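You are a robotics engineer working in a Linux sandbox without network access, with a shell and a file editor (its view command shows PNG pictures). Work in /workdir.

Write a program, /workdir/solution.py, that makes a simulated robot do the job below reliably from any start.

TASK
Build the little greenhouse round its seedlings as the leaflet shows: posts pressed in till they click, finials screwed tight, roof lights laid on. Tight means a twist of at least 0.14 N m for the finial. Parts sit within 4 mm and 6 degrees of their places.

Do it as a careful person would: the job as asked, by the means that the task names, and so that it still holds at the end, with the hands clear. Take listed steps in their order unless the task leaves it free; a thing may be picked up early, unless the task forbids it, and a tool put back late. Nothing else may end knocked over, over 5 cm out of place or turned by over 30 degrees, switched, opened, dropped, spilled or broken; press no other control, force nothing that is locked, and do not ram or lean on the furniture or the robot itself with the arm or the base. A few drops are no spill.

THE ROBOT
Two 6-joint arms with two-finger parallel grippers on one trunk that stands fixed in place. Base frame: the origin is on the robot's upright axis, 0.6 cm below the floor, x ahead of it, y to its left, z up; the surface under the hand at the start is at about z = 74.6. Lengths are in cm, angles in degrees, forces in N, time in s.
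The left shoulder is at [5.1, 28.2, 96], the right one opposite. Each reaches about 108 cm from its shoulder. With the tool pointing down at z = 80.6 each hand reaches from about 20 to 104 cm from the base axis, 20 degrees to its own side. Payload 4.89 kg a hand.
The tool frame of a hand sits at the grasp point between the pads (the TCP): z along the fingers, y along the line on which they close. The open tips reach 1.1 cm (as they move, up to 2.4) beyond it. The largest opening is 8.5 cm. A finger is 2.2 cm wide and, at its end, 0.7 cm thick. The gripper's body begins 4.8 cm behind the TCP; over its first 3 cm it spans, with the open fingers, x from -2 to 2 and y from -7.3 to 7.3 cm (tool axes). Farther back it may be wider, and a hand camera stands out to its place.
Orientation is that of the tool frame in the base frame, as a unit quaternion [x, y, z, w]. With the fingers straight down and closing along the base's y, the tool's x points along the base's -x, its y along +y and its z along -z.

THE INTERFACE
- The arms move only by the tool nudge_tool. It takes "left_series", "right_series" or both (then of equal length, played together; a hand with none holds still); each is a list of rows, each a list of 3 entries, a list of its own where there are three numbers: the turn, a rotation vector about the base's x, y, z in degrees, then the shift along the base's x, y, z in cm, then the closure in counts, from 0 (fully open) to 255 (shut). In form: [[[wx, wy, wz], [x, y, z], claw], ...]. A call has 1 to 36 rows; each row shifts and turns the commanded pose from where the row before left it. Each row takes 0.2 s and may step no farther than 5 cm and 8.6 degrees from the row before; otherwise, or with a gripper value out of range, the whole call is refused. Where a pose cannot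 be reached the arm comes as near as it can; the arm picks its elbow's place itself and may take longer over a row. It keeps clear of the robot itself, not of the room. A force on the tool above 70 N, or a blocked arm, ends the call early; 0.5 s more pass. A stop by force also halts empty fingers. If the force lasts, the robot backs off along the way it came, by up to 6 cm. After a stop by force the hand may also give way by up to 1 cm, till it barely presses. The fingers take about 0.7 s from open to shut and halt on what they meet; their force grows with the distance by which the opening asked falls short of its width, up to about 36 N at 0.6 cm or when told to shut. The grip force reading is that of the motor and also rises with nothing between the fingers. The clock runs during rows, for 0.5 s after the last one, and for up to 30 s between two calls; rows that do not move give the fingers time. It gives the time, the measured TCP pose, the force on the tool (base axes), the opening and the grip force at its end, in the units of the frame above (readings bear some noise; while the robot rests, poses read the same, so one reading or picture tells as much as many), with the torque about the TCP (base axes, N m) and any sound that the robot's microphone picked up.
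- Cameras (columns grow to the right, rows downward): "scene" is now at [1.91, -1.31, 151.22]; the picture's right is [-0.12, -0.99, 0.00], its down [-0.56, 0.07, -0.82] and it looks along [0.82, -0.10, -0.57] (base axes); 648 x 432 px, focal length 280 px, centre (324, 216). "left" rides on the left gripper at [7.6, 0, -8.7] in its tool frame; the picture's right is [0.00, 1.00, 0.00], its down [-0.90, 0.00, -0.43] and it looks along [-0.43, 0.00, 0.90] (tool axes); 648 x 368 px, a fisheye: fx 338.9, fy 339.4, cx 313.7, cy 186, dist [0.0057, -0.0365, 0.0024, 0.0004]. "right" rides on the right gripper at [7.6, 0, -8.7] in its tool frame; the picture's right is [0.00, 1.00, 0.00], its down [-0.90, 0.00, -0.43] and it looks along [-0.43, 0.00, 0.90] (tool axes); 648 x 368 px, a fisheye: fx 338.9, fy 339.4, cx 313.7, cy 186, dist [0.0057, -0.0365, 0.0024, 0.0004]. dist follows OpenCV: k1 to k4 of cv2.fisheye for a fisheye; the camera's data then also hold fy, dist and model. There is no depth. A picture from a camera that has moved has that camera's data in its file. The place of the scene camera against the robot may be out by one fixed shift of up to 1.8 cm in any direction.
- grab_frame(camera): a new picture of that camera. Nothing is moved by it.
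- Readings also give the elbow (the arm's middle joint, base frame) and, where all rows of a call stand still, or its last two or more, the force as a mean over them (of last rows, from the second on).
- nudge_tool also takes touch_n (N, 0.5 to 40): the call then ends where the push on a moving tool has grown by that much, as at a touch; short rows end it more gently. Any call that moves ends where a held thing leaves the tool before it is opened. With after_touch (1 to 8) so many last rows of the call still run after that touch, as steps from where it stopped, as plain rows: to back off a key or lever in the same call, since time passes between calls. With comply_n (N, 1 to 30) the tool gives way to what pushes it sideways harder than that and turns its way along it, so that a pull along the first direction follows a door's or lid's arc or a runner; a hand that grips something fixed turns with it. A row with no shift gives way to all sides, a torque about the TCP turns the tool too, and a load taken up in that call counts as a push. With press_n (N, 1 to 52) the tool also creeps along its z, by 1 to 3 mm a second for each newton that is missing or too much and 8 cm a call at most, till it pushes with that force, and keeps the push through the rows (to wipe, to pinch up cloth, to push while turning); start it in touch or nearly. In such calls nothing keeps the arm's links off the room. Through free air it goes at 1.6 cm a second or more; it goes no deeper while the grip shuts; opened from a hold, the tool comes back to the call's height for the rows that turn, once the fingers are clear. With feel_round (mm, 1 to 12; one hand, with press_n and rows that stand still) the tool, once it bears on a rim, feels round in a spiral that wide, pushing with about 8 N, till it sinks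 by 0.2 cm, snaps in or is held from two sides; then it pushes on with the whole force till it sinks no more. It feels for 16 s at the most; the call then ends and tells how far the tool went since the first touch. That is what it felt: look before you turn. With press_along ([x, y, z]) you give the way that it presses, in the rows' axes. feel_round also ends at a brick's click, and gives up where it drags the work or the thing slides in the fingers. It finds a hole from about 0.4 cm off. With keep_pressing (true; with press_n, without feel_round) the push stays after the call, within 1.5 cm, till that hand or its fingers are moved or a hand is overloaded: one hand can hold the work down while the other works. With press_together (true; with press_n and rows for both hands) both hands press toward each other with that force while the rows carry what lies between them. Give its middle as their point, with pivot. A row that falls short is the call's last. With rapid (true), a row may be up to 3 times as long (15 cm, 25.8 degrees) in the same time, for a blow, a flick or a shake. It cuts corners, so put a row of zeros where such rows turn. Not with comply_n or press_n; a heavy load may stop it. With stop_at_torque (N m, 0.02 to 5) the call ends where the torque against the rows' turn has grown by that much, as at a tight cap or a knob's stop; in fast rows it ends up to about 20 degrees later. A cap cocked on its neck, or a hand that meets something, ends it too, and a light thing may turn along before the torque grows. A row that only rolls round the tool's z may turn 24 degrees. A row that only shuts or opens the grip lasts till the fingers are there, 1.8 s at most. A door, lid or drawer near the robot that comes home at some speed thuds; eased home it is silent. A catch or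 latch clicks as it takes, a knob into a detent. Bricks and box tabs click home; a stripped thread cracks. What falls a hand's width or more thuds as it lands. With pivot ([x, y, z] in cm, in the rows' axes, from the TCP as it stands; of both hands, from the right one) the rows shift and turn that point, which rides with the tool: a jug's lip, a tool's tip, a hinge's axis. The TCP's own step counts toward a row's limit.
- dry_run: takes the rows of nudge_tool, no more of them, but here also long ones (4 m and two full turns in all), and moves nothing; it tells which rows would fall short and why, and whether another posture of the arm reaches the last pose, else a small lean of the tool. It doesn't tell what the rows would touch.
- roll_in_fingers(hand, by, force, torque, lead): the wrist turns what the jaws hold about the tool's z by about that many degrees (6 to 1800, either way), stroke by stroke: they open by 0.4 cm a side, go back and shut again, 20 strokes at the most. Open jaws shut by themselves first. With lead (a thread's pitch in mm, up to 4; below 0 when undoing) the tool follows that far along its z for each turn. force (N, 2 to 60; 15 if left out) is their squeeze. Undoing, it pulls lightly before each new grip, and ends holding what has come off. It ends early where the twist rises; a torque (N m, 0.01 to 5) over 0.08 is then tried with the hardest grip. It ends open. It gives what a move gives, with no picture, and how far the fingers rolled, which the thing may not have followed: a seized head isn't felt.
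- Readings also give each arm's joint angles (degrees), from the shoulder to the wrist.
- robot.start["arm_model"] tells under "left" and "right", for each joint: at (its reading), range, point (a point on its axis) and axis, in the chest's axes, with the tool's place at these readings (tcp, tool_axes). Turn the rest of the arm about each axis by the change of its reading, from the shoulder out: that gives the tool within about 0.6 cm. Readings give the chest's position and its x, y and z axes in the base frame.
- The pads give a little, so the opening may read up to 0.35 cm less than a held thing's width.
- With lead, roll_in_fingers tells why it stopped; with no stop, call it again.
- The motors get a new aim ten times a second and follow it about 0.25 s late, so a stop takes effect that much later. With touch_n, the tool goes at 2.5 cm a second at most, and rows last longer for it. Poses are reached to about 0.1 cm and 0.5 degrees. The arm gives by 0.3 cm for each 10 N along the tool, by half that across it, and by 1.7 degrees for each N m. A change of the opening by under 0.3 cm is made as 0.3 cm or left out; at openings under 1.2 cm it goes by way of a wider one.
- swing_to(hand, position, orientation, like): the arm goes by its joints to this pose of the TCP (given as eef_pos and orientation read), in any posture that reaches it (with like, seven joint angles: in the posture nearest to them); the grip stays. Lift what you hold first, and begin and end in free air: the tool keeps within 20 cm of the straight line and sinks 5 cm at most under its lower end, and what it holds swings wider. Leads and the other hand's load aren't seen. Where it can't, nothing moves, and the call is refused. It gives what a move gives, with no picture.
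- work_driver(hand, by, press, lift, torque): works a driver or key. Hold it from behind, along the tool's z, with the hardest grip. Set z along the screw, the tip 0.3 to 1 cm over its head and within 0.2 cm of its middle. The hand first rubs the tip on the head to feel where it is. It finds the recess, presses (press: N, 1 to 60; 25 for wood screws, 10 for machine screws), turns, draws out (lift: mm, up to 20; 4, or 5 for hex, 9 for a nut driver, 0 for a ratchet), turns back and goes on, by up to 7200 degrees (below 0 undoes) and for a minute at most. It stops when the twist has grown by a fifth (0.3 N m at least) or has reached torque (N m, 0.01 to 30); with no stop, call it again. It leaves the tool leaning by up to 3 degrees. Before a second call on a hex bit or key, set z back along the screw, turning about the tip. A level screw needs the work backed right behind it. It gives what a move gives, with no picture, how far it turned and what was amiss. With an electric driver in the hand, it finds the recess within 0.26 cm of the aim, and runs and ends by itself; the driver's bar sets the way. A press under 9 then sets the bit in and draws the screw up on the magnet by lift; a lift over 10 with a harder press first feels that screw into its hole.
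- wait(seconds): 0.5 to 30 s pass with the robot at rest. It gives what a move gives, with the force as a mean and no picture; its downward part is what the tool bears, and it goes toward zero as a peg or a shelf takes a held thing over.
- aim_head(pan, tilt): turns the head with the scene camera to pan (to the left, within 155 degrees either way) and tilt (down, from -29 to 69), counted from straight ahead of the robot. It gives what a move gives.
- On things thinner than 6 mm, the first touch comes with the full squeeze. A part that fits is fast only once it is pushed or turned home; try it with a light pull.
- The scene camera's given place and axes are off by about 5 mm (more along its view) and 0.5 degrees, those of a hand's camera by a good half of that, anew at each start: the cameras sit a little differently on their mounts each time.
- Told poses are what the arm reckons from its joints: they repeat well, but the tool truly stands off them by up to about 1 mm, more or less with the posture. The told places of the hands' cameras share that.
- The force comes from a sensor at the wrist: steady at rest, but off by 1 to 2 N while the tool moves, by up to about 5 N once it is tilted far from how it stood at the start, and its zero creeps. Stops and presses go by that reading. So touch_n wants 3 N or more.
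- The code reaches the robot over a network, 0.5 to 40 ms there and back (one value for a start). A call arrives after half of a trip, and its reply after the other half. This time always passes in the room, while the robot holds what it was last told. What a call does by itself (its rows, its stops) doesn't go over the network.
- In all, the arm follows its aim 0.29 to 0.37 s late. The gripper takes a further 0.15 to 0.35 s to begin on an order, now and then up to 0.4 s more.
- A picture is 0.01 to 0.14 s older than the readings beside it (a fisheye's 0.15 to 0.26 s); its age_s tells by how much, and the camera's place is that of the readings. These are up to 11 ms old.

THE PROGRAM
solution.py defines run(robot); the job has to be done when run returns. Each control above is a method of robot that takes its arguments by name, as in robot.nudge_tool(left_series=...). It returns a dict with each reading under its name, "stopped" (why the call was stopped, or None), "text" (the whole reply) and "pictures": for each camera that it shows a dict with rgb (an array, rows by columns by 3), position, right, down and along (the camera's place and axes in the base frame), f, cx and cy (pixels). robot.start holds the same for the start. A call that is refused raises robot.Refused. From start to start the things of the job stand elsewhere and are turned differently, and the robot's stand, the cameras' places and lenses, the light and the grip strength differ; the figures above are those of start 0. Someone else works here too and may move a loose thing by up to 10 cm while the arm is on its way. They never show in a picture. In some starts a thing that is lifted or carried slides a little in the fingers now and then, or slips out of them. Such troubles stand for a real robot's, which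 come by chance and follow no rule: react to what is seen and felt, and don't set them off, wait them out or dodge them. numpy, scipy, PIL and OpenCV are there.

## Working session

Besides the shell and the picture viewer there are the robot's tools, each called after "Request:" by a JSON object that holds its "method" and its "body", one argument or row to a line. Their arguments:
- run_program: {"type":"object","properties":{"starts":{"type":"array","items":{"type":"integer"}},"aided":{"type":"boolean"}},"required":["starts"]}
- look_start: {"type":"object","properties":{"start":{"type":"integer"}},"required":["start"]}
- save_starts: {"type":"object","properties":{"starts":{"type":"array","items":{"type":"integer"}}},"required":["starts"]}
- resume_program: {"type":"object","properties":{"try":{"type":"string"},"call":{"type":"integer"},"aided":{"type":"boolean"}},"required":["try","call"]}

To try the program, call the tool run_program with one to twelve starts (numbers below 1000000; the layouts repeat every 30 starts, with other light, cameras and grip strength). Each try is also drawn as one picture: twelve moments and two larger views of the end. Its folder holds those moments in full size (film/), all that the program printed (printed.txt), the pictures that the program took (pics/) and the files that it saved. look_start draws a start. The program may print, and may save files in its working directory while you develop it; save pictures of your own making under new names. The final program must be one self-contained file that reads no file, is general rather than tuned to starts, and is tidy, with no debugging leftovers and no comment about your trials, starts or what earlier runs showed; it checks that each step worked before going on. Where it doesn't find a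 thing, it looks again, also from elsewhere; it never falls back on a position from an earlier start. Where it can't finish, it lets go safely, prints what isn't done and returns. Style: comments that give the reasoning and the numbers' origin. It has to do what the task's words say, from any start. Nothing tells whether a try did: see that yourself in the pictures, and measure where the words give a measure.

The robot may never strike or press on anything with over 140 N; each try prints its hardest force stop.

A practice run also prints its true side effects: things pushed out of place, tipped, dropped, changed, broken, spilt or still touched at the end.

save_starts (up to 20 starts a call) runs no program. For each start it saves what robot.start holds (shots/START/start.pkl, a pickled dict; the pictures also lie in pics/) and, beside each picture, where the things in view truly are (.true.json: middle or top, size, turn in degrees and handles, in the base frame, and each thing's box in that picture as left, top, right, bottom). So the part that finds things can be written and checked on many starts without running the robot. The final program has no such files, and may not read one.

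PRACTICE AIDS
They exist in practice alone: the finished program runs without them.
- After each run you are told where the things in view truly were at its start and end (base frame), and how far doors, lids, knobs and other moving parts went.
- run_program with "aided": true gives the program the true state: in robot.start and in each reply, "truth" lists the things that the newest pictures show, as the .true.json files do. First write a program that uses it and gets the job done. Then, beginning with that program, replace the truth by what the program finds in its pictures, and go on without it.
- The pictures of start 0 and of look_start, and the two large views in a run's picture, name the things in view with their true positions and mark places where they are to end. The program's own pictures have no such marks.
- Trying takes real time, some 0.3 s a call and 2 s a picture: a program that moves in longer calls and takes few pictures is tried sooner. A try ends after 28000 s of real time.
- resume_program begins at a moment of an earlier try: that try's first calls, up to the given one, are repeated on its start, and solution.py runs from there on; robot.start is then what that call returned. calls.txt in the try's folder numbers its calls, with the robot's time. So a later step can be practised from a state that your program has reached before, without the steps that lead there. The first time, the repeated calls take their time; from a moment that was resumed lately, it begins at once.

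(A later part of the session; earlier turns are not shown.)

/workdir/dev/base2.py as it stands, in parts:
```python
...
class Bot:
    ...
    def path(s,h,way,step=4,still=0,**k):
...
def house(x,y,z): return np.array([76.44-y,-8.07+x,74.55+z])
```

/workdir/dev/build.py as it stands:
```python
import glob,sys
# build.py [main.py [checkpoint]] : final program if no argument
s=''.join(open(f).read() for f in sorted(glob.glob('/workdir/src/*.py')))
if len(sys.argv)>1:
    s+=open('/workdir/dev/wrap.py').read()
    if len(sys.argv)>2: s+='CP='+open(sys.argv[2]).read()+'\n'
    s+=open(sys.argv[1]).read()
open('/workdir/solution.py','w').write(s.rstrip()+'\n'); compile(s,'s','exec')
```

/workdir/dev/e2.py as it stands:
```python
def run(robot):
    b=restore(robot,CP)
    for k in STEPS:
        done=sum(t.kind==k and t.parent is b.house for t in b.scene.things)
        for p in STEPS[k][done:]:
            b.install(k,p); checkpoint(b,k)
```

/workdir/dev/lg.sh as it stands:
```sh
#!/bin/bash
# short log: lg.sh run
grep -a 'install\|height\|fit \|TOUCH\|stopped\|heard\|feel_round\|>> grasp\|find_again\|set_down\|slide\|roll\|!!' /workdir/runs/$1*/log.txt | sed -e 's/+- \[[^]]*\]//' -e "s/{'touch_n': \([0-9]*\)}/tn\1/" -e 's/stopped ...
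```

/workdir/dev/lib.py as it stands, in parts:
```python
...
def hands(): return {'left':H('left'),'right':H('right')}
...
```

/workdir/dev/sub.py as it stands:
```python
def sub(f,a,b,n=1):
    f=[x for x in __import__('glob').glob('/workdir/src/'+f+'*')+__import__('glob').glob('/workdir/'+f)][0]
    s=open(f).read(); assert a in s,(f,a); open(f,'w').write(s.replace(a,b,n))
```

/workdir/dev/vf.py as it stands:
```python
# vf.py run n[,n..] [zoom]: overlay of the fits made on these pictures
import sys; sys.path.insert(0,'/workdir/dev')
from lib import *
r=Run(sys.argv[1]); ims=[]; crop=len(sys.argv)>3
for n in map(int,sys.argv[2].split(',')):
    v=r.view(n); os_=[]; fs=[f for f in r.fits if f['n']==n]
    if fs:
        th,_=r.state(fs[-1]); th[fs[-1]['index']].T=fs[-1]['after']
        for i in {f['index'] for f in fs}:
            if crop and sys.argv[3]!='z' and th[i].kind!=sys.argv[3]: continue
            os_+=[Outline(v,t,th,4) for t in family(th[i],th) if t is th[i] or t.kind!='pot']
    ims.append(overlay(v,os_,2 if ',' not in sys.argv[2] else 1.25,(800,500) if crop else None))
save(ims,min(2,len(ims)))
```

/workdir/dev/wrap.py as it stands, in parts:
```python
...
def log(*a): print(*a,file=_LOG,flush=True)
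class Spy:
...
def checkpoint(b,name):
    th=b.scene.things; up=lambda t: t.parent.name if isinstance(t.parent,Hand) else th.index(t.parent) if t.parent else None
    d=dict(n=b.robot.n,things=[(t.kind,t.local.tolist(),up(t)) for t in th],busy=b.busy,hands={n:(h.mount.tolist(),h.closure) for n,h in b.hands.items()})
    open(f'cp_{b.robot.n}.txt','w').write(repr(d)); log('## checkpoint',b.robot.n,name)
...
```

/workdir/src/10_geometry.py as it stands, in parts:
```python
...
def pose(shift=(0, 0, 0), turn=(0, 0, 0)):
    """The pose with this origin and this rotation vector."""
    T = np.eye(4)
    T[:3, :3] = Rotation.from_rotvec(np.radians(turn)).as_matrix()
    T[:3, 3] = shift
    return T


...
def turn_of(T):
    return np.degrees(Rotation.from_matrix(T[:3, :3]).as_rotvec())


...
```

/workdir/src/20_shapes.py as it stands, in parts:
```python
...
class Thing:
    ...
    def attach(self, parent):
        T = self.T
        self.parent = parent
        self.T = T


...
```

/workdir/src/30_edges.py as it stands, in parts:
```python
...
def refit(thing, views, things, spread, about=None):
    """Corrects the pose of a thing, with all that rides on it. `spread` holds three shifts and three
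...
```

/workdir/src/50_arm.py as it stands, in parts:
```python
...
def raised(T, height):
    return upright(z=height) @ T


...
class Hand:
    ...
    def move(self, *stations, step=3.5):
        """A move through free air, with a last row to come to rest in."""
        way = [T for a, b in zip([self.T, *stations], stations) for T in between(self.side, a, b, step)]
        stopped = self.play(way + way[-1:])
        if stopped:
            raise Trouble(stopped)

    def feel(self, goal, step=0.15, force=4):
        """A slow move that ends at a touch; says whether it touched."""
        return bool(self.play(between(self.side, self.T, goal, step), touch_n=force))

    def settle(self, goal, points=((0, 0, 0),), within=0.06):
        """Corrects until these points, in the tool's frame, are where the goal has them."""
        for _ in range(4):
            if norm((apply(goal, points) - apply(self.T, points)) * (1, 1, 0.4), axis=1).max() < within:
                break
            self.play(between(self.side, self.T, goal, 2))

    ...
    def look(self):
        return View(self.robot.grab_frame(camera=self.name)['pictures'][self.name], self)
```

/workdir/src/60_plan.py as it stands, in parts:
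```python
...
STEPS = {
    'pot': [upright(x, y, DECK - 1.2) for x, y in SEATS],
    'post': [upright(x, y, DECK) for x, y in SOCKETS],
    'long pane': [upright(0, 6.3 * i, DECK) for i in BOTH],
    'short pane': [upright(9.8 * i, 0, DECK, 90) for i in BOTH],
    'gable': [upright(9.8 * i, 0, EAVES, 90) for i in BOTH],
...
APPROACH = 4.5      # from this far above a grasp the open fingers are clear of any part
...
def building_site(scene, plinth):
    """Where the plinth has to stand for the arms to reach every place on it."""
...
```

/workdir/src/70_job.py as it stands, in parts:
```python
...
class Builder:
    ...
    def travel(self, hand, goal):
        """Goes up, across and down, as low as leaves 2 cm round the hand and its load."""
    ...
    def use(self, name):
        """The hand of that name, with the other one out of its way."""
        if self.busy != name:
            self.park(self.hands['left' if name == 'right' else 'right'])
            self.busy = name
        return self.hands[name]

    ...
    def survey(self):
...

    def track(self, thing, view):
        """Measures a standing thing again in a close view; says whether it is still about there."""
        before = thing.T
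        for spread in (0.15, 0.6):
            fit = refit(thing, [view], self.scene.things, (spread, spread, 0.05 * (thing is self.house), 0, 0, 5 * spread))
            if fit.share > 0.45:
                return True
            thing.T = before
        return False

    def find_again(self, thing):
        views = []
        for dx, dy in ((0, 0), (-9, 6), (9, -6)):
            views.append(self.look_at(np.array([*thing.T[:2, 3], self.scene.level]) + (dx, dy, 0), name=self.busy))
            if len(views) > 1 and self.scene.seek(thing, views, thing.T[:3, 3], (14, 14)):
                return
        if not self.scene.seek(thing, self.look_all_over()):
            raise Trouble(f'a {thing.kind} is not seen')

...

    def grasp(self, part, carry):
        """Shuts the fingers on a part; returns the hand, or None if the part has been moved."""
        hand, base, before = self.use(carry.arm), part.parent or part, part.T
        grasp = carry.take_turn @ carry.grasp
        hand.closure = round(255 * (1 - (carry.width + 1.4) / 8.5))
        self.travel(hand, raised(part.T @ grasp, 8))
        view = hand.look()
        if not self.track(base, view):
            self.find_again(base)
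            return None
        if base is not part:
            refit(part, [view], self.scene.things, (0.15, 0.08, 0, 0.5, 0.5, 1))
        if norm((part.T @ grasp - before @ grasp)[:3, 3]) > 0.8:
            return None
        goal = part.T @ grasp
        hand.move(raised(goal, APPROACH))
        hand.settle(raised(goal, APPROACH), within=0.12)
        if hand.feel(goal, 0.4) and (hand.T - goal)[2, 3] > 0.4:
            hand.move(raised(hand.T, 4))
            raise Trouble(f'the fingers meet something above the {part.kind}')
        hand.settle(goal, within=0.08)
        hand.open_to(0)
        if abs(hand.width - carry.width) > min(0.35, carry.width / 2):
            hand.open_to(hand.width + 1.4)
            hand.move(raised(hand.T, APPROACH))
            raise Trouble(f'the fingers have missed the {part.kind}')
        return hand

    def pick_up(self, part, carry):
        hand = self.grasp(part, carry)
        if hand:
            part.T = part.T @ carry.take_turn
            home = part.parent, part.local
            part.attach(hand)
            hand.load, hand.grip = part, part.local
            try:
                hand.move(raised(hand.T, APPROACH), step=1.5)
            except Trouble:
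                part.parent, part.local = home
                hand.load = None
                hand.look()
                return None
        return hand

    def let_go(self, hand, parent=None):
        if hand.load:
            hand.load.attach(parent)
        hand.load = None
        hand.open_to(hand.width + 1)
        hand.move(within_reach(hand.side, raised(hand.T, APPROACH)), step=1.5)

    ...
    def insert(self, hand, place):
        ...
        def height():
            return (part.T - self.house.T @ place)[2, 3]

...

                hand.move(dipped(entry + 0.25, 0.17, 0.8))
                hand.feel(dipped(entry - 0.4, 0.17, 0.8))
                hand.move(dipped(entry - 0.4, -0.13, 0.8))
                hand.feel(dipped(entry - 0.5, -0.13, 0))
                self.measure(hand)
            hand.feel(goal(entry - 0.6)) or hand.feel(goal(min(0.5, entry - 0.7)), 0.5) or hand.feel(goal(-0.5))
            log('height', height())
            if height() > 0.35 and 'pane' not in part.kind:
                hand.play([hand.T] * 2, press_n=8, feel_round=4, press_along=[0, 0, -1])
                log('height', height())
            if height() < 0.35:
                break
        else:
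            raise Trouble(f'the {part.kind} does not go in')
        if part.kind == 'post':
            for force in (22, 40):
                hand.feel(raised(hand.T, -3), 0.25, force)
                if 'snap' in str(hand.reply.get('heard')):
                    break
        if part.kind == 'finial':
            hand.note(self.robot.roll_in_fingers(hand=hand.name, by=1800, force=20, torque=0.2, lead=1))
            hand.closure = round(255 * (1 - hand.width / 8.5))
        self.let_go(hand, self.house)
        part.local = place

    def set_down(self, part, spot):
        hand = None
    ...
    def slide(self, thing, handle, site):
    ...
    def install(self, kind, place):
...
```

View /workdir/view/m.png

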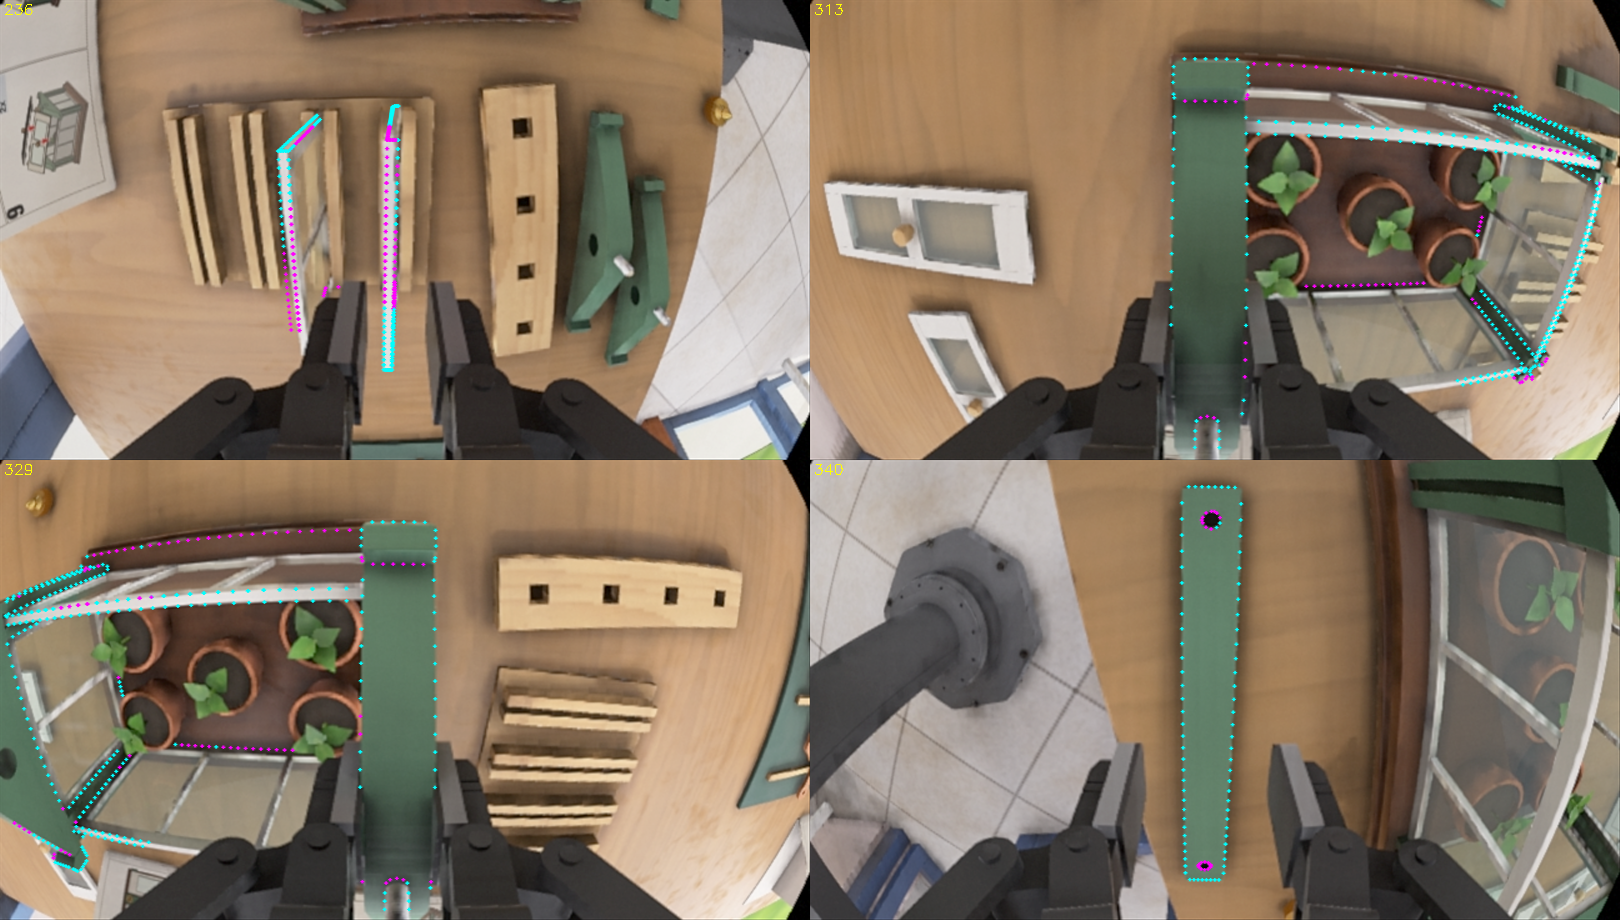

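```bash
cd /workdir && python - <<'EOF'
import sys; sys.path.insert(0,'dev')
from sub import sub
s=open('src/70_job.py').read()
a=s.index("    def track("); b=s.index("    def find_again")
s=s[:a]+'''    def track(self, thing, view):
        """Measures a standing thing again in a close view; says whether it is still about there."""
        before, best = thing.T, (0.5, None)
        for spread in (0.15, 0.6):
            lean = 4 * spread * bool(thing.parent)      # parts have play in their racks
            fit = refit(thing, [view], self.scene.things,
                        (spread, spread, 0.05 * (thing is self.house), lean, lean / 2, 5 * spread))
            best = max(best, (fit.share - spread / 6, thing.T), key=lambda b: b[0])
            thing.T = before
            if fit.share > 0.72:
                break
        thing.T = before if best[1] is None else best[1]
        return best[1] is not None

'''+s[b:]
a=s.index("    def grasp("); b=s.index("        hand.settle(raised(goal, APPROACH), within=0.12)")
s=s[:a]+'''    def grasp(self, part, carry):
        """Shuts the fingers on a part; returns the hand, or None if the part has been moved."""
        hand, before = self.use(carry.arm), part.T
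        grasp = carry.take_turn @ carry.grasp
        hand.closure = round(255 * (1 - (carry.width + 1.4) / 8.5))
        self.travel(hand, raised(part.T @ grasp, 8))
        for _ in range(2):
            if not self.track(part, hand.look()):
                self.find_again(part.parent or part)
                return None
            goal = part.T @ grasp
            if norm((goal - before @ grasp)[:3, 3]) > 0.8:
                return None
            hand.move(raised(goal, APPROACH))
'''+s[b:]
open('src/70_job.py','w').write(s)
sub('70',"""            part.attach(hand)
            hand.load, hand.grip = part, part.local
""","""            # The pads centre the part between them and square it with their faces.
            off = inv(hand.T) @ part.T @ carry.grasp
            part.parent, hand.load = hand, part
            part.local = hand.grip = pose(off[:3, 3] * (1, 0, 1), turn_of(off) * (0, 1, 0)) @ inv(carry.grasp)
""")
sub('70',"""            if height() > 0.35 and 'pane' not in part.kind:
""","""            if height() > 0.35:
                hand.feel(goal(-0.5), 0.3, 10)
                log('height', height())
            if height() > 0.35 and 'pane' not in part.kind:
""")
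sub('70',"""        self.let_go(hand, self.house)
        part.local = place
""","""        self.let_go(hand, self.house)
        part.local = place
        self.track(self.house, hand.look())
""")
EOF
ls runs/011_start16/cp*; python dev/build.py dev/e2.py runs/011_start16/cp_338.txt
```

```text
runs/011_start16/cp_227.txt
runs/011_start16/cp_258.txt
runs/011_start16/cp_303.txt
runs/011_start16/cp_319.txt
runs/011_start16/cp_338.txt
```

Request:
{"method": "resume_program", "body": {
  "try": "runs/011_start16",
  "call": 338,
  "aided": true
}}

```text
start 16: the program crashed; ended at 578 s after 18 calls; force stops 1, the hardest at 96 N; side effects: gh ridge is still touched; picture: runs/012_start16/film.png
truly, at the start (base frame, cm): greenhouse plinth middle [80.6, 12.5, 75.4], turned -82.0 degrees; potted seedling middle [97.6, 4.3, 77.3], turned 14.0 degrees; potted seedling middle [76.0, -10.0, 77.3], turned 147.0 degrees; potted seedling middle [69.7, -23.4, 77.3], turned -24.0 degrees; potted seedling middle [82.3, -39.8, 77.3], turned 68.0 degrees; potted seedling middle [66.8, -13.0, 77.3], turned -50.0 degrees; long pane middle [94.6, 36.2, 79.7], turned -88.0 degrees; short pane middle [85.6, 35.8, 79.7], turned -88.0 degrees; long pane middle [90.1, 36.0, 79.7], turned -88.0 degrees; short pane middle [81.1, 35.6, 79.7], turned -88.0 degrees; gable middle [61.9, 41.3, 77.5], turned 8.0 degrees; roof light middle [87.4, -19.4, 75.6], turned -87.0 degrees; gable middle [66.9, 37.2, 77.5], turned 6.0 degrees; roof light middle [106.0, -16.3, 75.6], turned -167.0 degrees; ridge beam middle [63.3, 9.9, 74.7], turned 86.0 degrees; corner post middle [71.1, 45.0, 80.8], turned -79.0 degrees
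truly, at the end (base frame, cm): greenhouse plinth middle [80.4, 12.6, 75.4], turned -82.0 degrees; potted seedling middle [76.8, 18.1, 78.5], turned 36.0 degrees; potted seedling middle [84.0, 7.0, 78.5], turned 154.0 degrees; potted seedling middle [78.6, 6.4, 78.5], turned 13.0 degrees; potted seedling middle [82.3, 18.9, 78.5], turned 120.0 degrees; potted seedling middle [80.4, 12.6, 78.5], turned -27.0 degrees; long pane middle [74.2, 11.8, 81.5], turned -82.0 degrees; short pane middle [85.8, 35.7, 79.7], turned -88.0 degrees; long pane middle [86.7, 13.5, 81.5], turned 97.0 degrees; short pane middle [81.4, 35.3, 79.7], turned -88.0 degrees; gable middle [62.1, 41.2, 77.5], turned 6.0 degrees; roof light middle [87.4, -19.4, 75.6], turned -87.0 degrees; gable middle [66.7, 37.2, 75.1], turned -175.0 degrees; roof light middle [106.0, -16.3, 75.6], turned -167.0 degrees; ridge beam middle [80.1, 12.3, 96.8], turned -84.0 degrees; corner post middle [85.4, 23.2, 81.4], turned -172.0 degrees
Traceback (most recent call last):
  File "solution.py", line 1247, in run
    b.install(k,p); checkpoint(b,k)
    ~~~~~~~~~^^^^^
  File "solution.py", line 1227, in w
    return fn(self,*a,**k)
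  File "solution.py", line 1185, in install
    self.insert(hand, place @ carry.put_turn)
    ~~~~~~~~~~~^^^^^^^^^^^^^^^^^^^^^^^^^^^^^^
  File "solution.py", line 1227, in w
    return fn(self,*a,**k)
  File "solution.py", line 1108, in insert
    self.measure(hand)
    ~~~~~~~~~~~~^^^^^^
  File "solution.py", line 1095, in measure
    raise Trouble('the house is not where it was')
<run_path>.Trouble: the house is not where it was
```

```bash
cd /workdir; dev/lg.sh 012; grep -n -i 'force\|left the tool\|blocked' runs/012_start16/calls.txt | cut -c1-220 | head; head -3 runs/012_start16/calls.txt | cut -c1-200; sed -n '205,212p;230,240p' runs/012_start16/calls.txt | cut -c1-160
```

```text
>> install beam [0. 0. 17.1]|0
>> grasp beam[63.21 9.83 74.17] left tilt 0 cost 0.5
 fit 340 beam [0.16 -0.13 0. 0. 0. -0.03] share 0.70 of 106
 fit 340 beam [0.17 -0.13 0. 0. 0. -0.03] share 0.70 of 106
 fit 342 beam [0. 0. 0. 0. 0. 0.] share 0.00 of 91
 fit 342 beam [0. 0. 0. 0. 0. 0.] share 0.00 of 91
>> find_again beam[63.35 9.98 74.17]
>> grasp beam[66.41 15.57 74.17] left tilt 10 cost 3.3
 fit 348 beam [-0.05 -0.08 0. 0. 0. -0.09] share 0.68 of 98
 fit 348 beam [-0.06 -0.08 0. 0. 0. -0.09] share 0.68 of 98
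 fit 350 beam [-0.04 0.03 0. 0. 0. 0.01] share 0.60 of 99
 fit 350 beam [0.14 0.03 0. 0. 0. 0.01] share 0.78 of 107
 fit 356 beam held [-0.04 0. -0.03 0. 1.01 -0. ] share 0.99 of 56
 fit 356 plinth [-0.06 -0.3 -0. 0. 0. 0.88] share 0.39 of 383
 fit 356 plinth [0.4 -0.29 0.01 0. 0. 0.9 ] share 0.46 of 385
1 2.7 s nudge_tool
2 2.7 s grab_frame
3 4.7 s nudge_tool
205 341.5 s grab_frame
206 342.9 s nudge_tool
207 346.0 s nudge_tool
208 347.5 s nudge_tool
209 349.0 s nudge_tool
210 352.8 s nudge_tool
211 352.8 s grab_frame
212 354.2 s nudge_tool
230 380.5 s nudge_tool
231 383.6 s nudge_tool
232 384.9 s nudge_tool
233 386.2 s nudge_tool
234 386.2 s grab_frame
235 388.1 s nudge_tool
236 388.2 s grab_frame
237 389.6 s nudge_tool
238 391.5 s nudge_tool
239 392.8 s nudge_tool
240 394.3 s nudge_tool
```

```bash
cd /workdir
sed -n '/def track/,$p' src/70_job.py | head -60
```

```text
    def track(self, thing, view):
        """Measures a standing thing again in a close view; says whether it is still about there."""
        before, best = thing.T, (0.5, None)
        for spread in (0.15, 0.6):
            lean = 4 * spread * bool(thing.parent)      # parts have play in their racks
            fit = refit(thing, [view], self.scene.things,
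                        (spread, spread, 0.05 * (thing is self.house), lean, lean / 2, 5 * spread))
            best = max(best, (fit.share - spread / 6, thing.T), key=lambda b: b[0])
            thing.T = before
            if fit.share > 0.72:
                break
        thing.T = before if best[1] is None else best[1]
        return best[1] is not None

    def find_again(self, thing):
        views = []
        for dx, dy in ((0, 0), (-9, 6), (9, -6)):
            views.append(self.look_at(np.array([*thing.T[:2, 3], self.scene.level]) + (dx, dy, 0), name=self.busy))
            if len(views) > 1 and self.scene.seek(thing, views, thing.T[:3, 3], (14, 14)):
                return
        if not self.scene.seek(thing, self.look_all_over()):
            raise Trouble(f'a {thing.kind} is not seen')

    # ---- handling

    def grasp(self, part, carry):
        """Shuts the fingers on a part; returns the hand, or None if the part has been moved."""
        hand, before = self.use(carry.arm), part.T
        grasp = carry.take_turn @ carry.grasp
        hand.closure = round(255 * (1 - (carry.width + 1.4) / 8.5))
        self.travel(hand, raised(part.T @ grasp, 8))
        for _ in range(2):
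            if not self.track(part, hand.look()):
                self.find_again(part.parent or part)
                return None
            goal = part.T @ grasp
            if norm((goal - before @ grasp)[:3, 3]) > 0.8:
                return None
            hand.move(raised(goal, APPROACH))
        hand.settle(raised(goal, APPROACH), within=0.12)
        if hand.feel(goal, 0.4) and (hand.T - goal)[2, 3] > 0.4:
            hand.move(raised(hand.T, 4))
            raise Trouble(f'the fingers meet something above the {part.kind}')
        hand.settle(goal, within=0.08)
        hand.open_to(0)
        if abs(hand.width - carry.width) > min(0.35, carry.width / 2):
            hand.open_to(hand.width + 1.4)
            hand.move(raised(hand.T, APPROACH))
            raise Trouble(f'the fingers have missed the {part.kind}')
        return hand

    def pick_up(self, part, carry):
        hand = self.grasp(part, carry)
        if hand:
            part.T = part.T @ carry.take_turn
            home = part.parent, part.local
            # The pads centre the part between them and square it with their faces.
            off = inv(hand.T) @ part.T @ carry.grasp
            part.parent, hand.load = hand, part
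            part.local = hand.grip = pose(off[:3, 3] * (1, 0, 1), turn_of(off) * (0, 1, 0)) @ inv(carry.grasp)
```

```bash
cd /workdir && cat > dev/e3.py <<'EOF'
def run(robot):
    b=Builder(Spy(robot)); b.survey(); checkpoint(b,'survey')
    try:
        site=building_site(b.scene,b.house)
        if not np.allclose(site,b.house.T): b.slide(b.house,b.house,site)
        for k in ('post','gable','beam','finial','roof light'):
            for p in STEPS[k]: b.install(k,p); checkpoint(b,k)
    except Trouble as e:
        log('!!',e); print(e); b.hands[b.busy].look()
EOF
python dev/build.py dev/e3.py
```

```text
(no output)
```

Request:
{"method": "run_program", "body": {
  "starts": [1,4,13,17],
  "aided": true
}}

```text
start 1: the program ran to its end; ended at 453 s after 238 calls; force stops 0; side effects: gh finial0 is still touched; picture: runs/013_start1/film.png
truly, at the start (base frame, cm): greenhouse plinth middle [81.3, 4.5, 75.7], turned 79.0 degrees; potted seedling middle [74.7, -31.5, 77.6], turned 81.0 degrees; potted seedling middle [107.3, -26.4, 77.6], turned 137.0 degrees; potted seedling middle [66.3, -29.9, 77.6], turned -126.0 degrees; potted seedling middle [69.4, -21.8, 77.6], turned -159.0 degrees; potted seedling middle [78.9, -40.1, 77.6], turned 88.0 degrees; long pane middle [97.6, 33.7, 80.1], turned -84.0 degrees; short pane middle [88.6, 32.7, 80.1], turned -84.0 degrees; long pane middle [93.1, 33.2, 80.1], turned -84.0 degrees; short pane middle [84.2, 32.2, 80.1], turned -84.0 degrees; gable middle [89.1, 46.1, 77.8], turned -82.0 degrees; roof light middle [85.8, -27.7, 75.9], turned -88.0 degrees; gable middle [61.9, 9.2, 77.8], turned 10.0 degrees; roof light middle [94.5, -24.2, 75.9], turned -90.0 degrees; ridge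 beam middle [66.9, 0.2, 75.0], turned -88.0 degrees; corner post middle [74.1, 36.9, 81.1], turned -90.0 degrees
truly, at the end (base frame, cm): greenhouse plinth middle [78.8, 6.5, 75.7], turned 96.0 degrees; potted seedling middle [74.7, -31.5, 77.6], turned 81.0 degrees; potted seedling middle [107.3, -26.4, 77.6], turned 137.0 degrees; potted seedling middle [66.3, -29.9, 77.6], turned -126.0 degrees; potted seedling middle [69.4, -21.8, 77.6], turned -159.0 degrees; potted seedling middle [78.9, -40.1, 77.6], turned 88.0 degrees; long pane middle [97.6, 33.7, 80.1], turned -84.0 degrees; short pane middle [88.6, 32.7, 80.1], turned -84.0 degrees; long pane middle [93.1, 33.2, 80.1], turned -84.0 degrees; short pane middle [84.2, 32.2, 80.1], turned -84.0 degrees; gable middle [77.6, 15.9, 91.0], turned -85.0 degrees; roof light middle [85.8, -27.7, 75.9], turned -88.0 degrees; gable middle [79.9, -3.4, 90.2], turned 96.0 degrees; roof light middle [94.5, -24.2, 75.9], turned -90.0 degrees; ridge beam middle [78.9, 6.1, 92.6], turned -83.0 degrees; corner post middle [86.1, -2.6, 81.7], turned -174.0 degrees
the house is not where it was

start 4: the program ran to its end; ended at 631 s after 275 calls; force stops 0; side effects: none; picture: runs/013_start4/film.png
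truly, at the start (base frame, cm): greenhouse plinth middle [86.2, -0.2, 75.1], turned -40.0 degrees; potted seedling middle [70.4, -45.4, 77.0], turned -116.0 degrees; potted seedling middle [76.0, -37.1, 77.0], turned 102.0 degrees; potted seedling middle [79.0, -22.8, 77.0], turned -102.0 degrees; potted seedling middle [67.5, -36.6, 77.0], turned -14.0 degrees; potted seedling middle [70.1, -22.0, 77.0], turned 114.0 degrees; long pane middle [97.1, 26.4, 79.4], turned -92.0 degrees; short pane middle [88.1, 26.7, 79.4], turned -92.0 degrees; long pane middle [92.6, 26.5, 79.4], turned -92.0 degrees; short pane middle [83.6, 26.9, 79.4], turned -92.0 degrees; gable middle [69.4, 42.6, 77.1], turned 86.0 degrees; roof light middle [88.3, -31.1, 75.3], turned -89.0 degrees; gable middle [65.8, 25.4, 77.1], turned -30.0 degrees; roof light middle [103.8, -27.2, 75.3], turned -90.0 degrees; ridge beam middle [68.1, -5.2, 74.4], turned -90.0 degrees; corner post middle [77.1, 32.8, 80.5], turned -87.0 degrees
truly, at the end (base frame, cm): greenhouse plinth middle [82.0, 1.6, 75.1], turned -84.0 degrees; potted seedling middle [70.4, -45.4, 77.0], turned -116.0 degrees; potted seedling middle [76.0, -37.1, 77.0], turned 102.0 degrees; potted seedling middle [79.0, -22.8, 77.0], turned -102.0 degrees; potted seedling middle [67.5, -36.6, 77.0], turned -14.0 degrees; potted seedling middle [70.1, -22.0, 77.0], turned 114.0 degrees; long pane middle [97.1, 26.4, 79.4], turned -92.0 degrees; short pane middle [88.1, 26.7, 79.4], turned -92.0 degrees; long pane middle [92.6, 26.5, 79.4], turned -92.0 degrees; short pane middle [83.6, 26.9, 79.4], turned -92.0 degrees; gable middle [81.1, 11.4, 89.5], turned 96.0 degrees; roof light middle [77.1, 1.0, 89.7], turned -85.0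 degrees; gable middle [82.9, -8.1, 89.5], turned -84.0 degrees; roof light middle [86.9, 2.2, 89.7], turned -85.0 degrees; ridge beam middle [82.0, 1.6, 91.5], turned -84.0 degrees; corner post middle [74.8, 10.8, 81.1], turned -84.0 degrees

start 13: the program crashed; ended at 314 s after 197 calls; force stops 0; side effects: none; picture: runs/013_start13/film.png
truly, at the start (base frame, cm): greenhouse plinth middle [82.8, -14.2, 75.8], turned -4.0 degrees; potted seedling middle [80.6, -33.3, 77.7], turned 127.0 degrees; potted seedling middle [66.0, -35.6, 77.7], turned -40.0 degrees; potted seedling middle [69.8, -53.1, 77.7], turned -9.0 degrees; potted seedling middle [58.3, -38.0, 77.7], turned 12.0 degrees; potted seedling middle [66.1, -44.8, 77.7], turned 132.0 degrees; long pane middle [98.7, 11.9, 80.1], turned -91.0 degrees; short pane middle [89.7, 12.2, 80.1], turned -91.0 degrees; long pane middle [94.2, 12.0, 80.1], turned -91.0 degrees; short pane middle [85.2, 12.3, 80.1], turned -91.0 degrees; gable middle [73.0, 13.9, 77.9], turned 171.0 degrees; roof light middle [77.8, -48.9, 76.0], turned 83.0 degrees; gable middle [87.1, 28.0, 77.9], turned 94.0 degrees; roof light middle [95.0, -49.7, 76.0], turned 27.0 degrees; ridge beam middle [61.4, -13.5, 75.1], turned -100.0 degrees; corner post middle [78.4, 15.7, 81.2], turned -95.0 degrees
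truly, at the end (base frame, cm): greenhouse plinth middle [78.8, -15.9, 75.8], turned -3.0 degrees; potted seedling middle [80.6, -33.3, 77.7], turned 127.0 degrees; potted seedling middle [66.0, -35.6, 77.7], turned -40.0 degrees; potted seedling middle [69.8, -53.1, 77.7], turned -9.0 degrees; potted seedling middle [58.3, -38.0, 77.7], turned 12.0 degrees; potted seedling middle [66.1, -44.8, 77.7], turned 132.0 degrees; long pane middle [98.7, 11.9, 80.1], turned -91.0 degrees; short pane middle [89.7, 12.2, 80.1], turned -91.0 degrees; long pane middle [94.2, 12.0, 80.1], turned -91.0 degrees; short pane middle [85.2, 12.3, 80.1], turned -91.0 degrees; gable middle [88.6, -16.5, 90.3], turned 177.0 degrees; roof light middle [77.8, -48.9, 76.0], turned 83.0 degrees; gable middle [69.0, -15.5, 90.3], turned -3.0 degrees; roof light middle [95.0, -49.7, 76.0], turned 27.0 degrees; ridge beam middle [78.7, -16.0, 92.2], turned 177.0 degrees; corner post middle [68.7, -21.7, 81.8], turned -94.0 degrees
Traceback (most recent call last):
  File "solution.py", line 1247, in run
    for p in STEPS[k]: b.install(k,p); checkpoint(b,k)
                       ~~~~~~~~~^^^^^
  File "solution.py", line 1227, in w
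    return fn(self,*a,**k)
  File "solution.py", line 1182, in install
    self.set_down(part, spare_place(self.scene, part, [self.house.T @ place], footprint(self.scene, [self.house])))
    ~~~~~~~~~~~~~^^^^^^^^^^^^^^^^^^^^^^^^^^^^^^^^^^^^^^^^^^^^^^^^^^^^^^^^^^^^^^^^^^^^^^^^^^^^^^^^^^^^^^^^^^^^^^^^^^
  File "solution.py", line 1227, in w
    return fn(self,*a,**k)
  File "solution.py", line 1154, in set_down
    carry = Carry(self.scene, part, part.T, spot, busy=self.busy)
  File "solution.py", line 792, in __init__
    costs = [efforts(scene, part.kind, [start])[0], efforts(scene, part.kind, [end], building)[0]]
                                                    ~~~~~~~^^^^^^^^^^^^^^^^^^^^^^^^^^^^^^^^^^^
  File "solution.py", line 753, in efforts
    poses = np.asarray(poses)[:, None] @ handling.turns
            ~~~~~~~~~~~~~~~~~~~~~~~~~~~^~~~~~~~~~~~~~~~
ValueError: matmul: Input operand 1 has a mismatch in its core dimension 0, with gufunc signature (n?,k),(k,m?)->(n?,m?) (size 4 is different from 1)

start 17: the program ran to its end; ended at 339 s after 203 calls; force stops 0; side effects: gh finial1 is still touched; picture: runs/013_start17/film.png
truly, at the start (base frame, cm): greenhouse plinth middle [86.5, -23.3, 75.3], turned -114.0 degrees; potted seedling middle [68.1, -50.7, 77.2], turned -26.0 degrees; potted seedling middle [70.3, -60.4, 77.2], turned -167.0 degrees; potted seedling middle [68.9, -42.8, 77.2], turned 100.0 degrees; potted seedling middle [59.9, -22.0, 77.2], turned -83.0 degrees; potted seedling middle [63.0, -62.0, 77.2], turned -36.0 degrees; long pane middle [99.1, 2.8, 79.7], turned -97.0 degrees; short pane middle [90.2, 3.8, 79.7], turned -97.0 degrees; long pane middle [94.7, 3.3, 79.7], turned -97.0 degrees; short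 pane middle [85.7, 4.4, 79.7], turned -97.0 degrees; gable middle [81.4, 20.8, 77.4], turned -91.0 degrees; roof light middle [81.2, -51.3, 75.5], turned -93.0 degrees; gable middle [71.0, -1.6, 77.4], turned -3.0 degrees; roof light middle [95.4, -60.4, 75.5], turned 62.0 degrees; ridge beam middle [65.1, -20.4, 74.6], turned -93.0 degrees; corner post middle [78.5, 14.1, 80.7], turned -98.0 degrees
truly, at the end (base frame, cm): greenhouse plinth middle [82.5, -21.6, 75.3], turned -113.0 degrees; potted seedling middle [68.1, -50.7, 77.2], turned -26.0 degrees; potted seedling middle [70.3, -60.4, 77.2], turned -167.0 degrees; potted seedling middle [68.9, -42.8, 77.2], turned 100.0 degrees; potted seedling middle [59.9, -22.0, 77.2], turned -83.0 degrees; potted seedling middle [63.0, -62.0, 77.2], turned -36.0 degrees; long pane middle [99.1, 2.8, 79.7], turned -97.0 degrees; short pane middle [90.2, 3.8, 79.7], turned -97.0 degrees; long pane middle [94.7, 3.3, 79.7], turned -97.0 degrees; short pane middle [85.7, 4.4, 79.7], turned -97.0 degrees; gable middle [86.4, -12.6, 89.8], turned -114.0 degrees; roof light middle [81.2, -51.3, 75.5], turned -93.0 degrees; gable middle [78.5, -30.5, 90.7], turned -111.0 degrees; roof light middle [95.4, -60.4, 75.5], turned 62.0 degrees; ridge beam middle [82.4, -21.5, 92.3], turned 66.0 degrees; corner post middle [80.6, -10.1, 81.3], turned -114.0 degrees
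the house is not where it was
```

```bash
cd /workdir && dev/lg.sh 013_start4 330 | awk '/install gable/{f=1} f' | grep -v 'fit.*share 0.[89]'; for s in 1 4 13 17; do echo == $s; grep -a -c 'left the tool' runs/013_start$s/log.txt;  grep -a -c 'find_again' runs/013_start$s/log.txt; grep -a 'install\|height' runs/013_start$s/log.txt | awk '/install/{printf " |%s",$3} /height/{printf " %.2f",$2}'; echo; done
```

```text
>> install gable [-9.8 0. 12.4]|90
>> grasp gable[65.69 25.28 73.84] right tilt 0 cost 1.2
 fit 122 gable [-0.03 0. 0. 0. 0. 0.04] share 0.79 of 148
 fit 128 gable held [0.07 -0.03 0.03 0.1 -0.35 -0.19] share 0.70 of 70
 fit 130 gable held [0.04 -0.01 -0.09 0.12 -0.36 -0.18] share 0.79 of 68
134 nudge r 4 [-0. -0.01 -0.6 ] 255 tn4 t 234.0 p [81.25 -8.27 90.12] F [0.4 -0.5 0.5] T [0.06 0.08 -0.01] w 1.81 r3 TOUCH
height 0.07098628692401121
>> install gable [9.8 0. 12.4]|90
>> grasp gable[69.26 42.55 73.84] left tilt 0 cost 0.8
 fit 142 gable [0.09 -0.02 0. 0. 0. 0.04] share 0.78 of 148
 fit 148 gable held [0. -0.02 -0.07 0.1 -0.1 -0.18] share 0.72 of 63
154 nudge l 4 [0.02 0.02 -0.57] 255 tn4 t 264.4 p [79.3 11.23 90.01] F [-0.1 0.5 0.9] T [-0.02 0.0 0.01] w 1.81 r4 TOUCH
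height 0.02548589579564009
>> install beam [0. 0. 17.1]|0
>> grasp beam[68.04 -5.36 73.84] left tilt 0 cost 0.7
 fit 159 beam [0.15 0.03 0. 0. 0. -0.04] share 0.70 of 106
 fit 159 beam [0.15 0.03 0. 0. 0. -0.04] share 0.70 of 106
 fit 161 beam [-0. -0.03 0. 0. 0. -0.02] share 0.69 of 98
 fit 161 beam [-0. -0.03 0. 0. 0. -0.02] share 0.69 of 98
 fit 167 beam held [0.04 -0.03 -0.02 0. 1.18 -0.03] share 0.74 of 47
 fit 167 plinth [0.06 0.12 0.04 0. 0. -0.12] share 0.76 of 242
 fit 169 beam held [0.02 -0.04 -0.02 0. 0.62 -0.09] share 0.77 of 45
 fit 169 plinth [-0.01 0. -0.01 0. 0. 0.02] share 0.76 of 241
172 nudge l 7 [-0.01 0.01 -1.01] 255 tn4 t 290.1 p [81.4 4.8 95.4] F [1.4 0.3 -1.2] T [-0.01 0.18 -0.02] w 2.39 r7 TOUCH
height 1.7215735270297756
height -0.014165973166186063
 fit 176 plinth [0.03 -0.02 -0.04 0. 0. -0.08] share 0.77 of 346
>> install finial [-9.8 0. 18.1]|0
>> grasp finial[63.5 -11.54 73.84] right tilt 0 cost 2.5
 fit 181 finial [-0.03 -0.03 0. 0. 0. -0. ] share 0.71 of 36
 fit 181 finial [-0.04 -0.03 0. 0. 0. -0.01] share 0.74 of 36
 fit 188 finial held [0.02 -0.01 0.04 -0. 0.42 0. ] share 0.66 of 28
192 nudge r 7 [-0.03 -0.03 -1.04] 255 tn4 t 322.8 p [82.87 -8.22 95.35] F [0.2 -0.4 0.8] T [0.05 -0.03 0.02] w 2.12 r7 TOUCH
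height 0.6140971021200272
193 nudge r 4 [-0.08 0.03 -1.11] 255 tn10 t 324.1 p [82.86 -8.17 95.34] F [0.1 0.2 0.9] T [0.19 -0.05 0.0] w 2.12 r4 TOUCH
height 0.6044003742042179
194 nudge r 2 [0. 0. 0.] 255 {'press_n': 8 'feel_round': 4 'press_along': [0 0 -1]} t 341.5 p [83.11 -8.27 94.85] F [-4.5 -1.0 6.7] T [0.05 0.14 -0.02] w 2.12 the right tool went since the first touch: [0.28 -0.12 -0.5]
height 0.11317500320912188
195 roll_ r 0 {'by': 1800 'force': 20 'torque': 0.2 'lead': 1} t 407.9 p [83.04 -8.36 94.54] F [-0.1 -0.5 -0.2] T [0.07 -0.02 0.01] w 3.19 fingers rolled: 1130.0 strokes: 7
 fit 198 plinth [-0.21 0.01 0.06 0. 0. 0.92] share 0.76 of 448
>> install finial [9.8 0. 18.1]|0
>> set_down finial[68.3 10.91 73.84] [65.3 11.79 73.84]|2
>> grasp finial[68.3 10.91 73.84] right tilt 20 cost 2.8
 fit 202 finial [0.01 -0.03 0. 0. 0. 0. ] share 0.75 of 38
209 nudge r 7 [-0.02 -0.09 -0.97] 255 tn4 t 445.0 p [65.07 11.59 76.75] F [0.4 -0.8 1.9] T [0.09 0.05 0.08] w 2.21 r6 TOUCH
>> grasp finial[65.3 11.79 73.84] left tilt 0 cost 2.4
 fit 214 finial [-0.28 -0.18 0. 0. 0. 0.01] share 0.61 of 38
 fit 214 finial [-0.28 -0.18 0. 0. 0. 0.14] share 0.61 of 38
 fit 216 finial [0.03 0.1 0. 0. 0. -0. ] share 0.70 of 35
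 fit 216 finial [0.03 0.1 0. 0. 0. -0.01] share 0.70 of 35
 fit 222 finial held [-0. -0.01 -0. 0.01 0.34 0. ] share 0.69 of 36
 fit 224 finial held [0. -0.01 0.02 0.02 0.29 0. ] share 0.69 of 35
 fit 224 plinth [0. 0.05 -0.08 0. 0. -0.14] share 0.77 of 310
226 nudge l 7 [-0.05 0.01 -1. ] 255 tn4 t 473.7 p [80.73 11.08 95.39] F [1.3 0.2 0.2] T [-0.02 0.08 0.0] w 2.21 r7 TOUCH
height 0.65416028923309
227 nudge l 4 [-0.03 0. -1.15] 255 tn10 t 475.0 p [80.72 11.12 95.37] F [1.1 0.4 0.8] T [-0.03 0.02 0.01] w 2.21 r4 TOUCH
height 0.6346585040293604
228 nudge l 2 [0. 0. 0.] 255 {'press_n': 8 'feel_round': 4 'press_along': [0 0 -1]} t 492.3 p [81.09 11.25 94.87] F [-3.5 1.0 5.5] T [-0.01 -0.02 -0.01] w 2.16 the left tool went since the first touch: [0.37 0.16 -0.5]
height 0.13444068453340208
229 roll_ l 0 {'by': 1800 'force': 20 'torque': 0.2 'lead': 1} t 556.0 p [81.13 11.31 94.64] F [0.5 0.2 -0.7] T [-0.03 0.05 -0.01] w 3.23 fingers rolled: 980.0 strokes: 6
 fit 232 plinth [0.27 -0.13 0.03 0. 0. -0.29] share 0.60 of 622
 fit 232 plinth [0.27 -0.13 0.04 0. 0. -0.29] share 0.60 of 622
>> install roof light [0. 4.08 14.74]|0
>> grasp roof light[88.25 -31.22 73.84] right tilt 0 cost 2.2
 fit 243 roof light held [-0.05 -0.01 -0.01 -0.28 0.1 0.23] share 0.65 of 150
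 fit 245 roof light held [-0.02 -0.01 0. -0.21 -0.1 0.23] share 0.72 of 158
251 nudge r 7 [-0.03 -0.05 -1.02] 255 tn4 t 592.4 p [75.86 0.91 91.88] F [-0.6 -2.2 2.1] T [0.27 -0.03 0.12] w 1.47 r7 TOUCH
height -0.021886955631160276
 fit 254 plinth [-0.04 0.03 -0.05 0. 0. 0.06] share 0.67 of 553
 fit 254 plinth [-0.04 0.03 -0.04 0. 0. 0.06] share 0.67 of 553
>> install roof light [-0. -4.08 14.74]|180
>> grasp roof light[103.71 -27.31 73.84] right tilt 40 cost 6.5
 fit 265 roof light held [-0.05 -0.03 0.09 -0.02 0.01 0.12] share 0.77 of 178
 fit 265 plinth [-0.03 -0.11 0.07 0. 0. 0.85] share 0.58 of 258
 fit 265 plinth [-0.03 -0.11 0.07 0. 0. 0.86] share 0.55 of 258
 fit 267 roof light held [-0.09 -0.03 0.07 -0.04 0. 0.08] share 0.72 of 182
 fit 267 plinth [0.03 -0.02 0.02 0. 0. 0.16] share 0.54 of 225
 fit 267 plinth [0.03 -0.02 0.02 0. 0. 0.16] share 0.54 of 225
270 nudge r 7 [0.01 0.01 -0.94] 255 tn4 t 620.0 p [87.37 1.68 93.52] F [-0.3 0.1 0.3] T [0.0 -0.06 -0.02] w 1.47 r7 TOUCH
height 1.0702281750037201
271 nudge r 6 [0.03 -0.02 -1.57] 255 tn10 t 621.9 p [87.43 1.68 93.04] F [-0.1 0.3 0.7] T [0.06 0.02 -0.01] w 1.47 r6 TOUCH
height 0.592655822943243
272 nudge r 2 [0. 0. 0.] 255 {'press_n': 8 'feel_round': 4 'press_along': [0 0 -1]} t 628.1 p [87.49 1.71 92.35] F [0.8 -0.2 1.5] T [0.02 0.01 -0.02] w 1.47 the right tool went since the first touch: [0.04 0.06 -0.66] r2 it sank and bears again or is held from two sides; the commanded pose is now the measured one
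height -0.12510016848358418
 fit 275 plinth [0.09 -0.1 0.05 0. 0. -0.85] share 0.54 of 417
 fit 275 plinth [0.09 -0.1 0.05 0. 0. -0.89] share 0.55 of 418
== 1
0
0
 |post 0.01 |post 0.04 |post 0.03 |post -0.11 |gable 0.61 0.05 |gable -0.00 |beam 0.03 |finial 0.69 0.68 0.26 |finial 0.60 0.58 0.39
== 4
0
0
 |post 0.03 |post 0.03 |post -0.03 |post 0.03 |gable 0.07 |gable 0.03 |beam 1.72 -0.01 |finial 0.61 0.60 0.11 |finial 0.65 0.63 0.13 |roof -0.02 |roof 1.07 0.59 -0.13
== 13
1
0
 |post -0.06 |post -0.05 |post 0.03 |post 0.05 |gable 0.19 |gable 0.48 0.19 |beam -0.00 |finial
== 17
0
0
 |post -0.10 |post 0.64 -0.20 |post 0.15 |post 0.17 |gable -0.14 |gable 0.16 |beam 0.00 |finial 0.68 0.64 0.38
```

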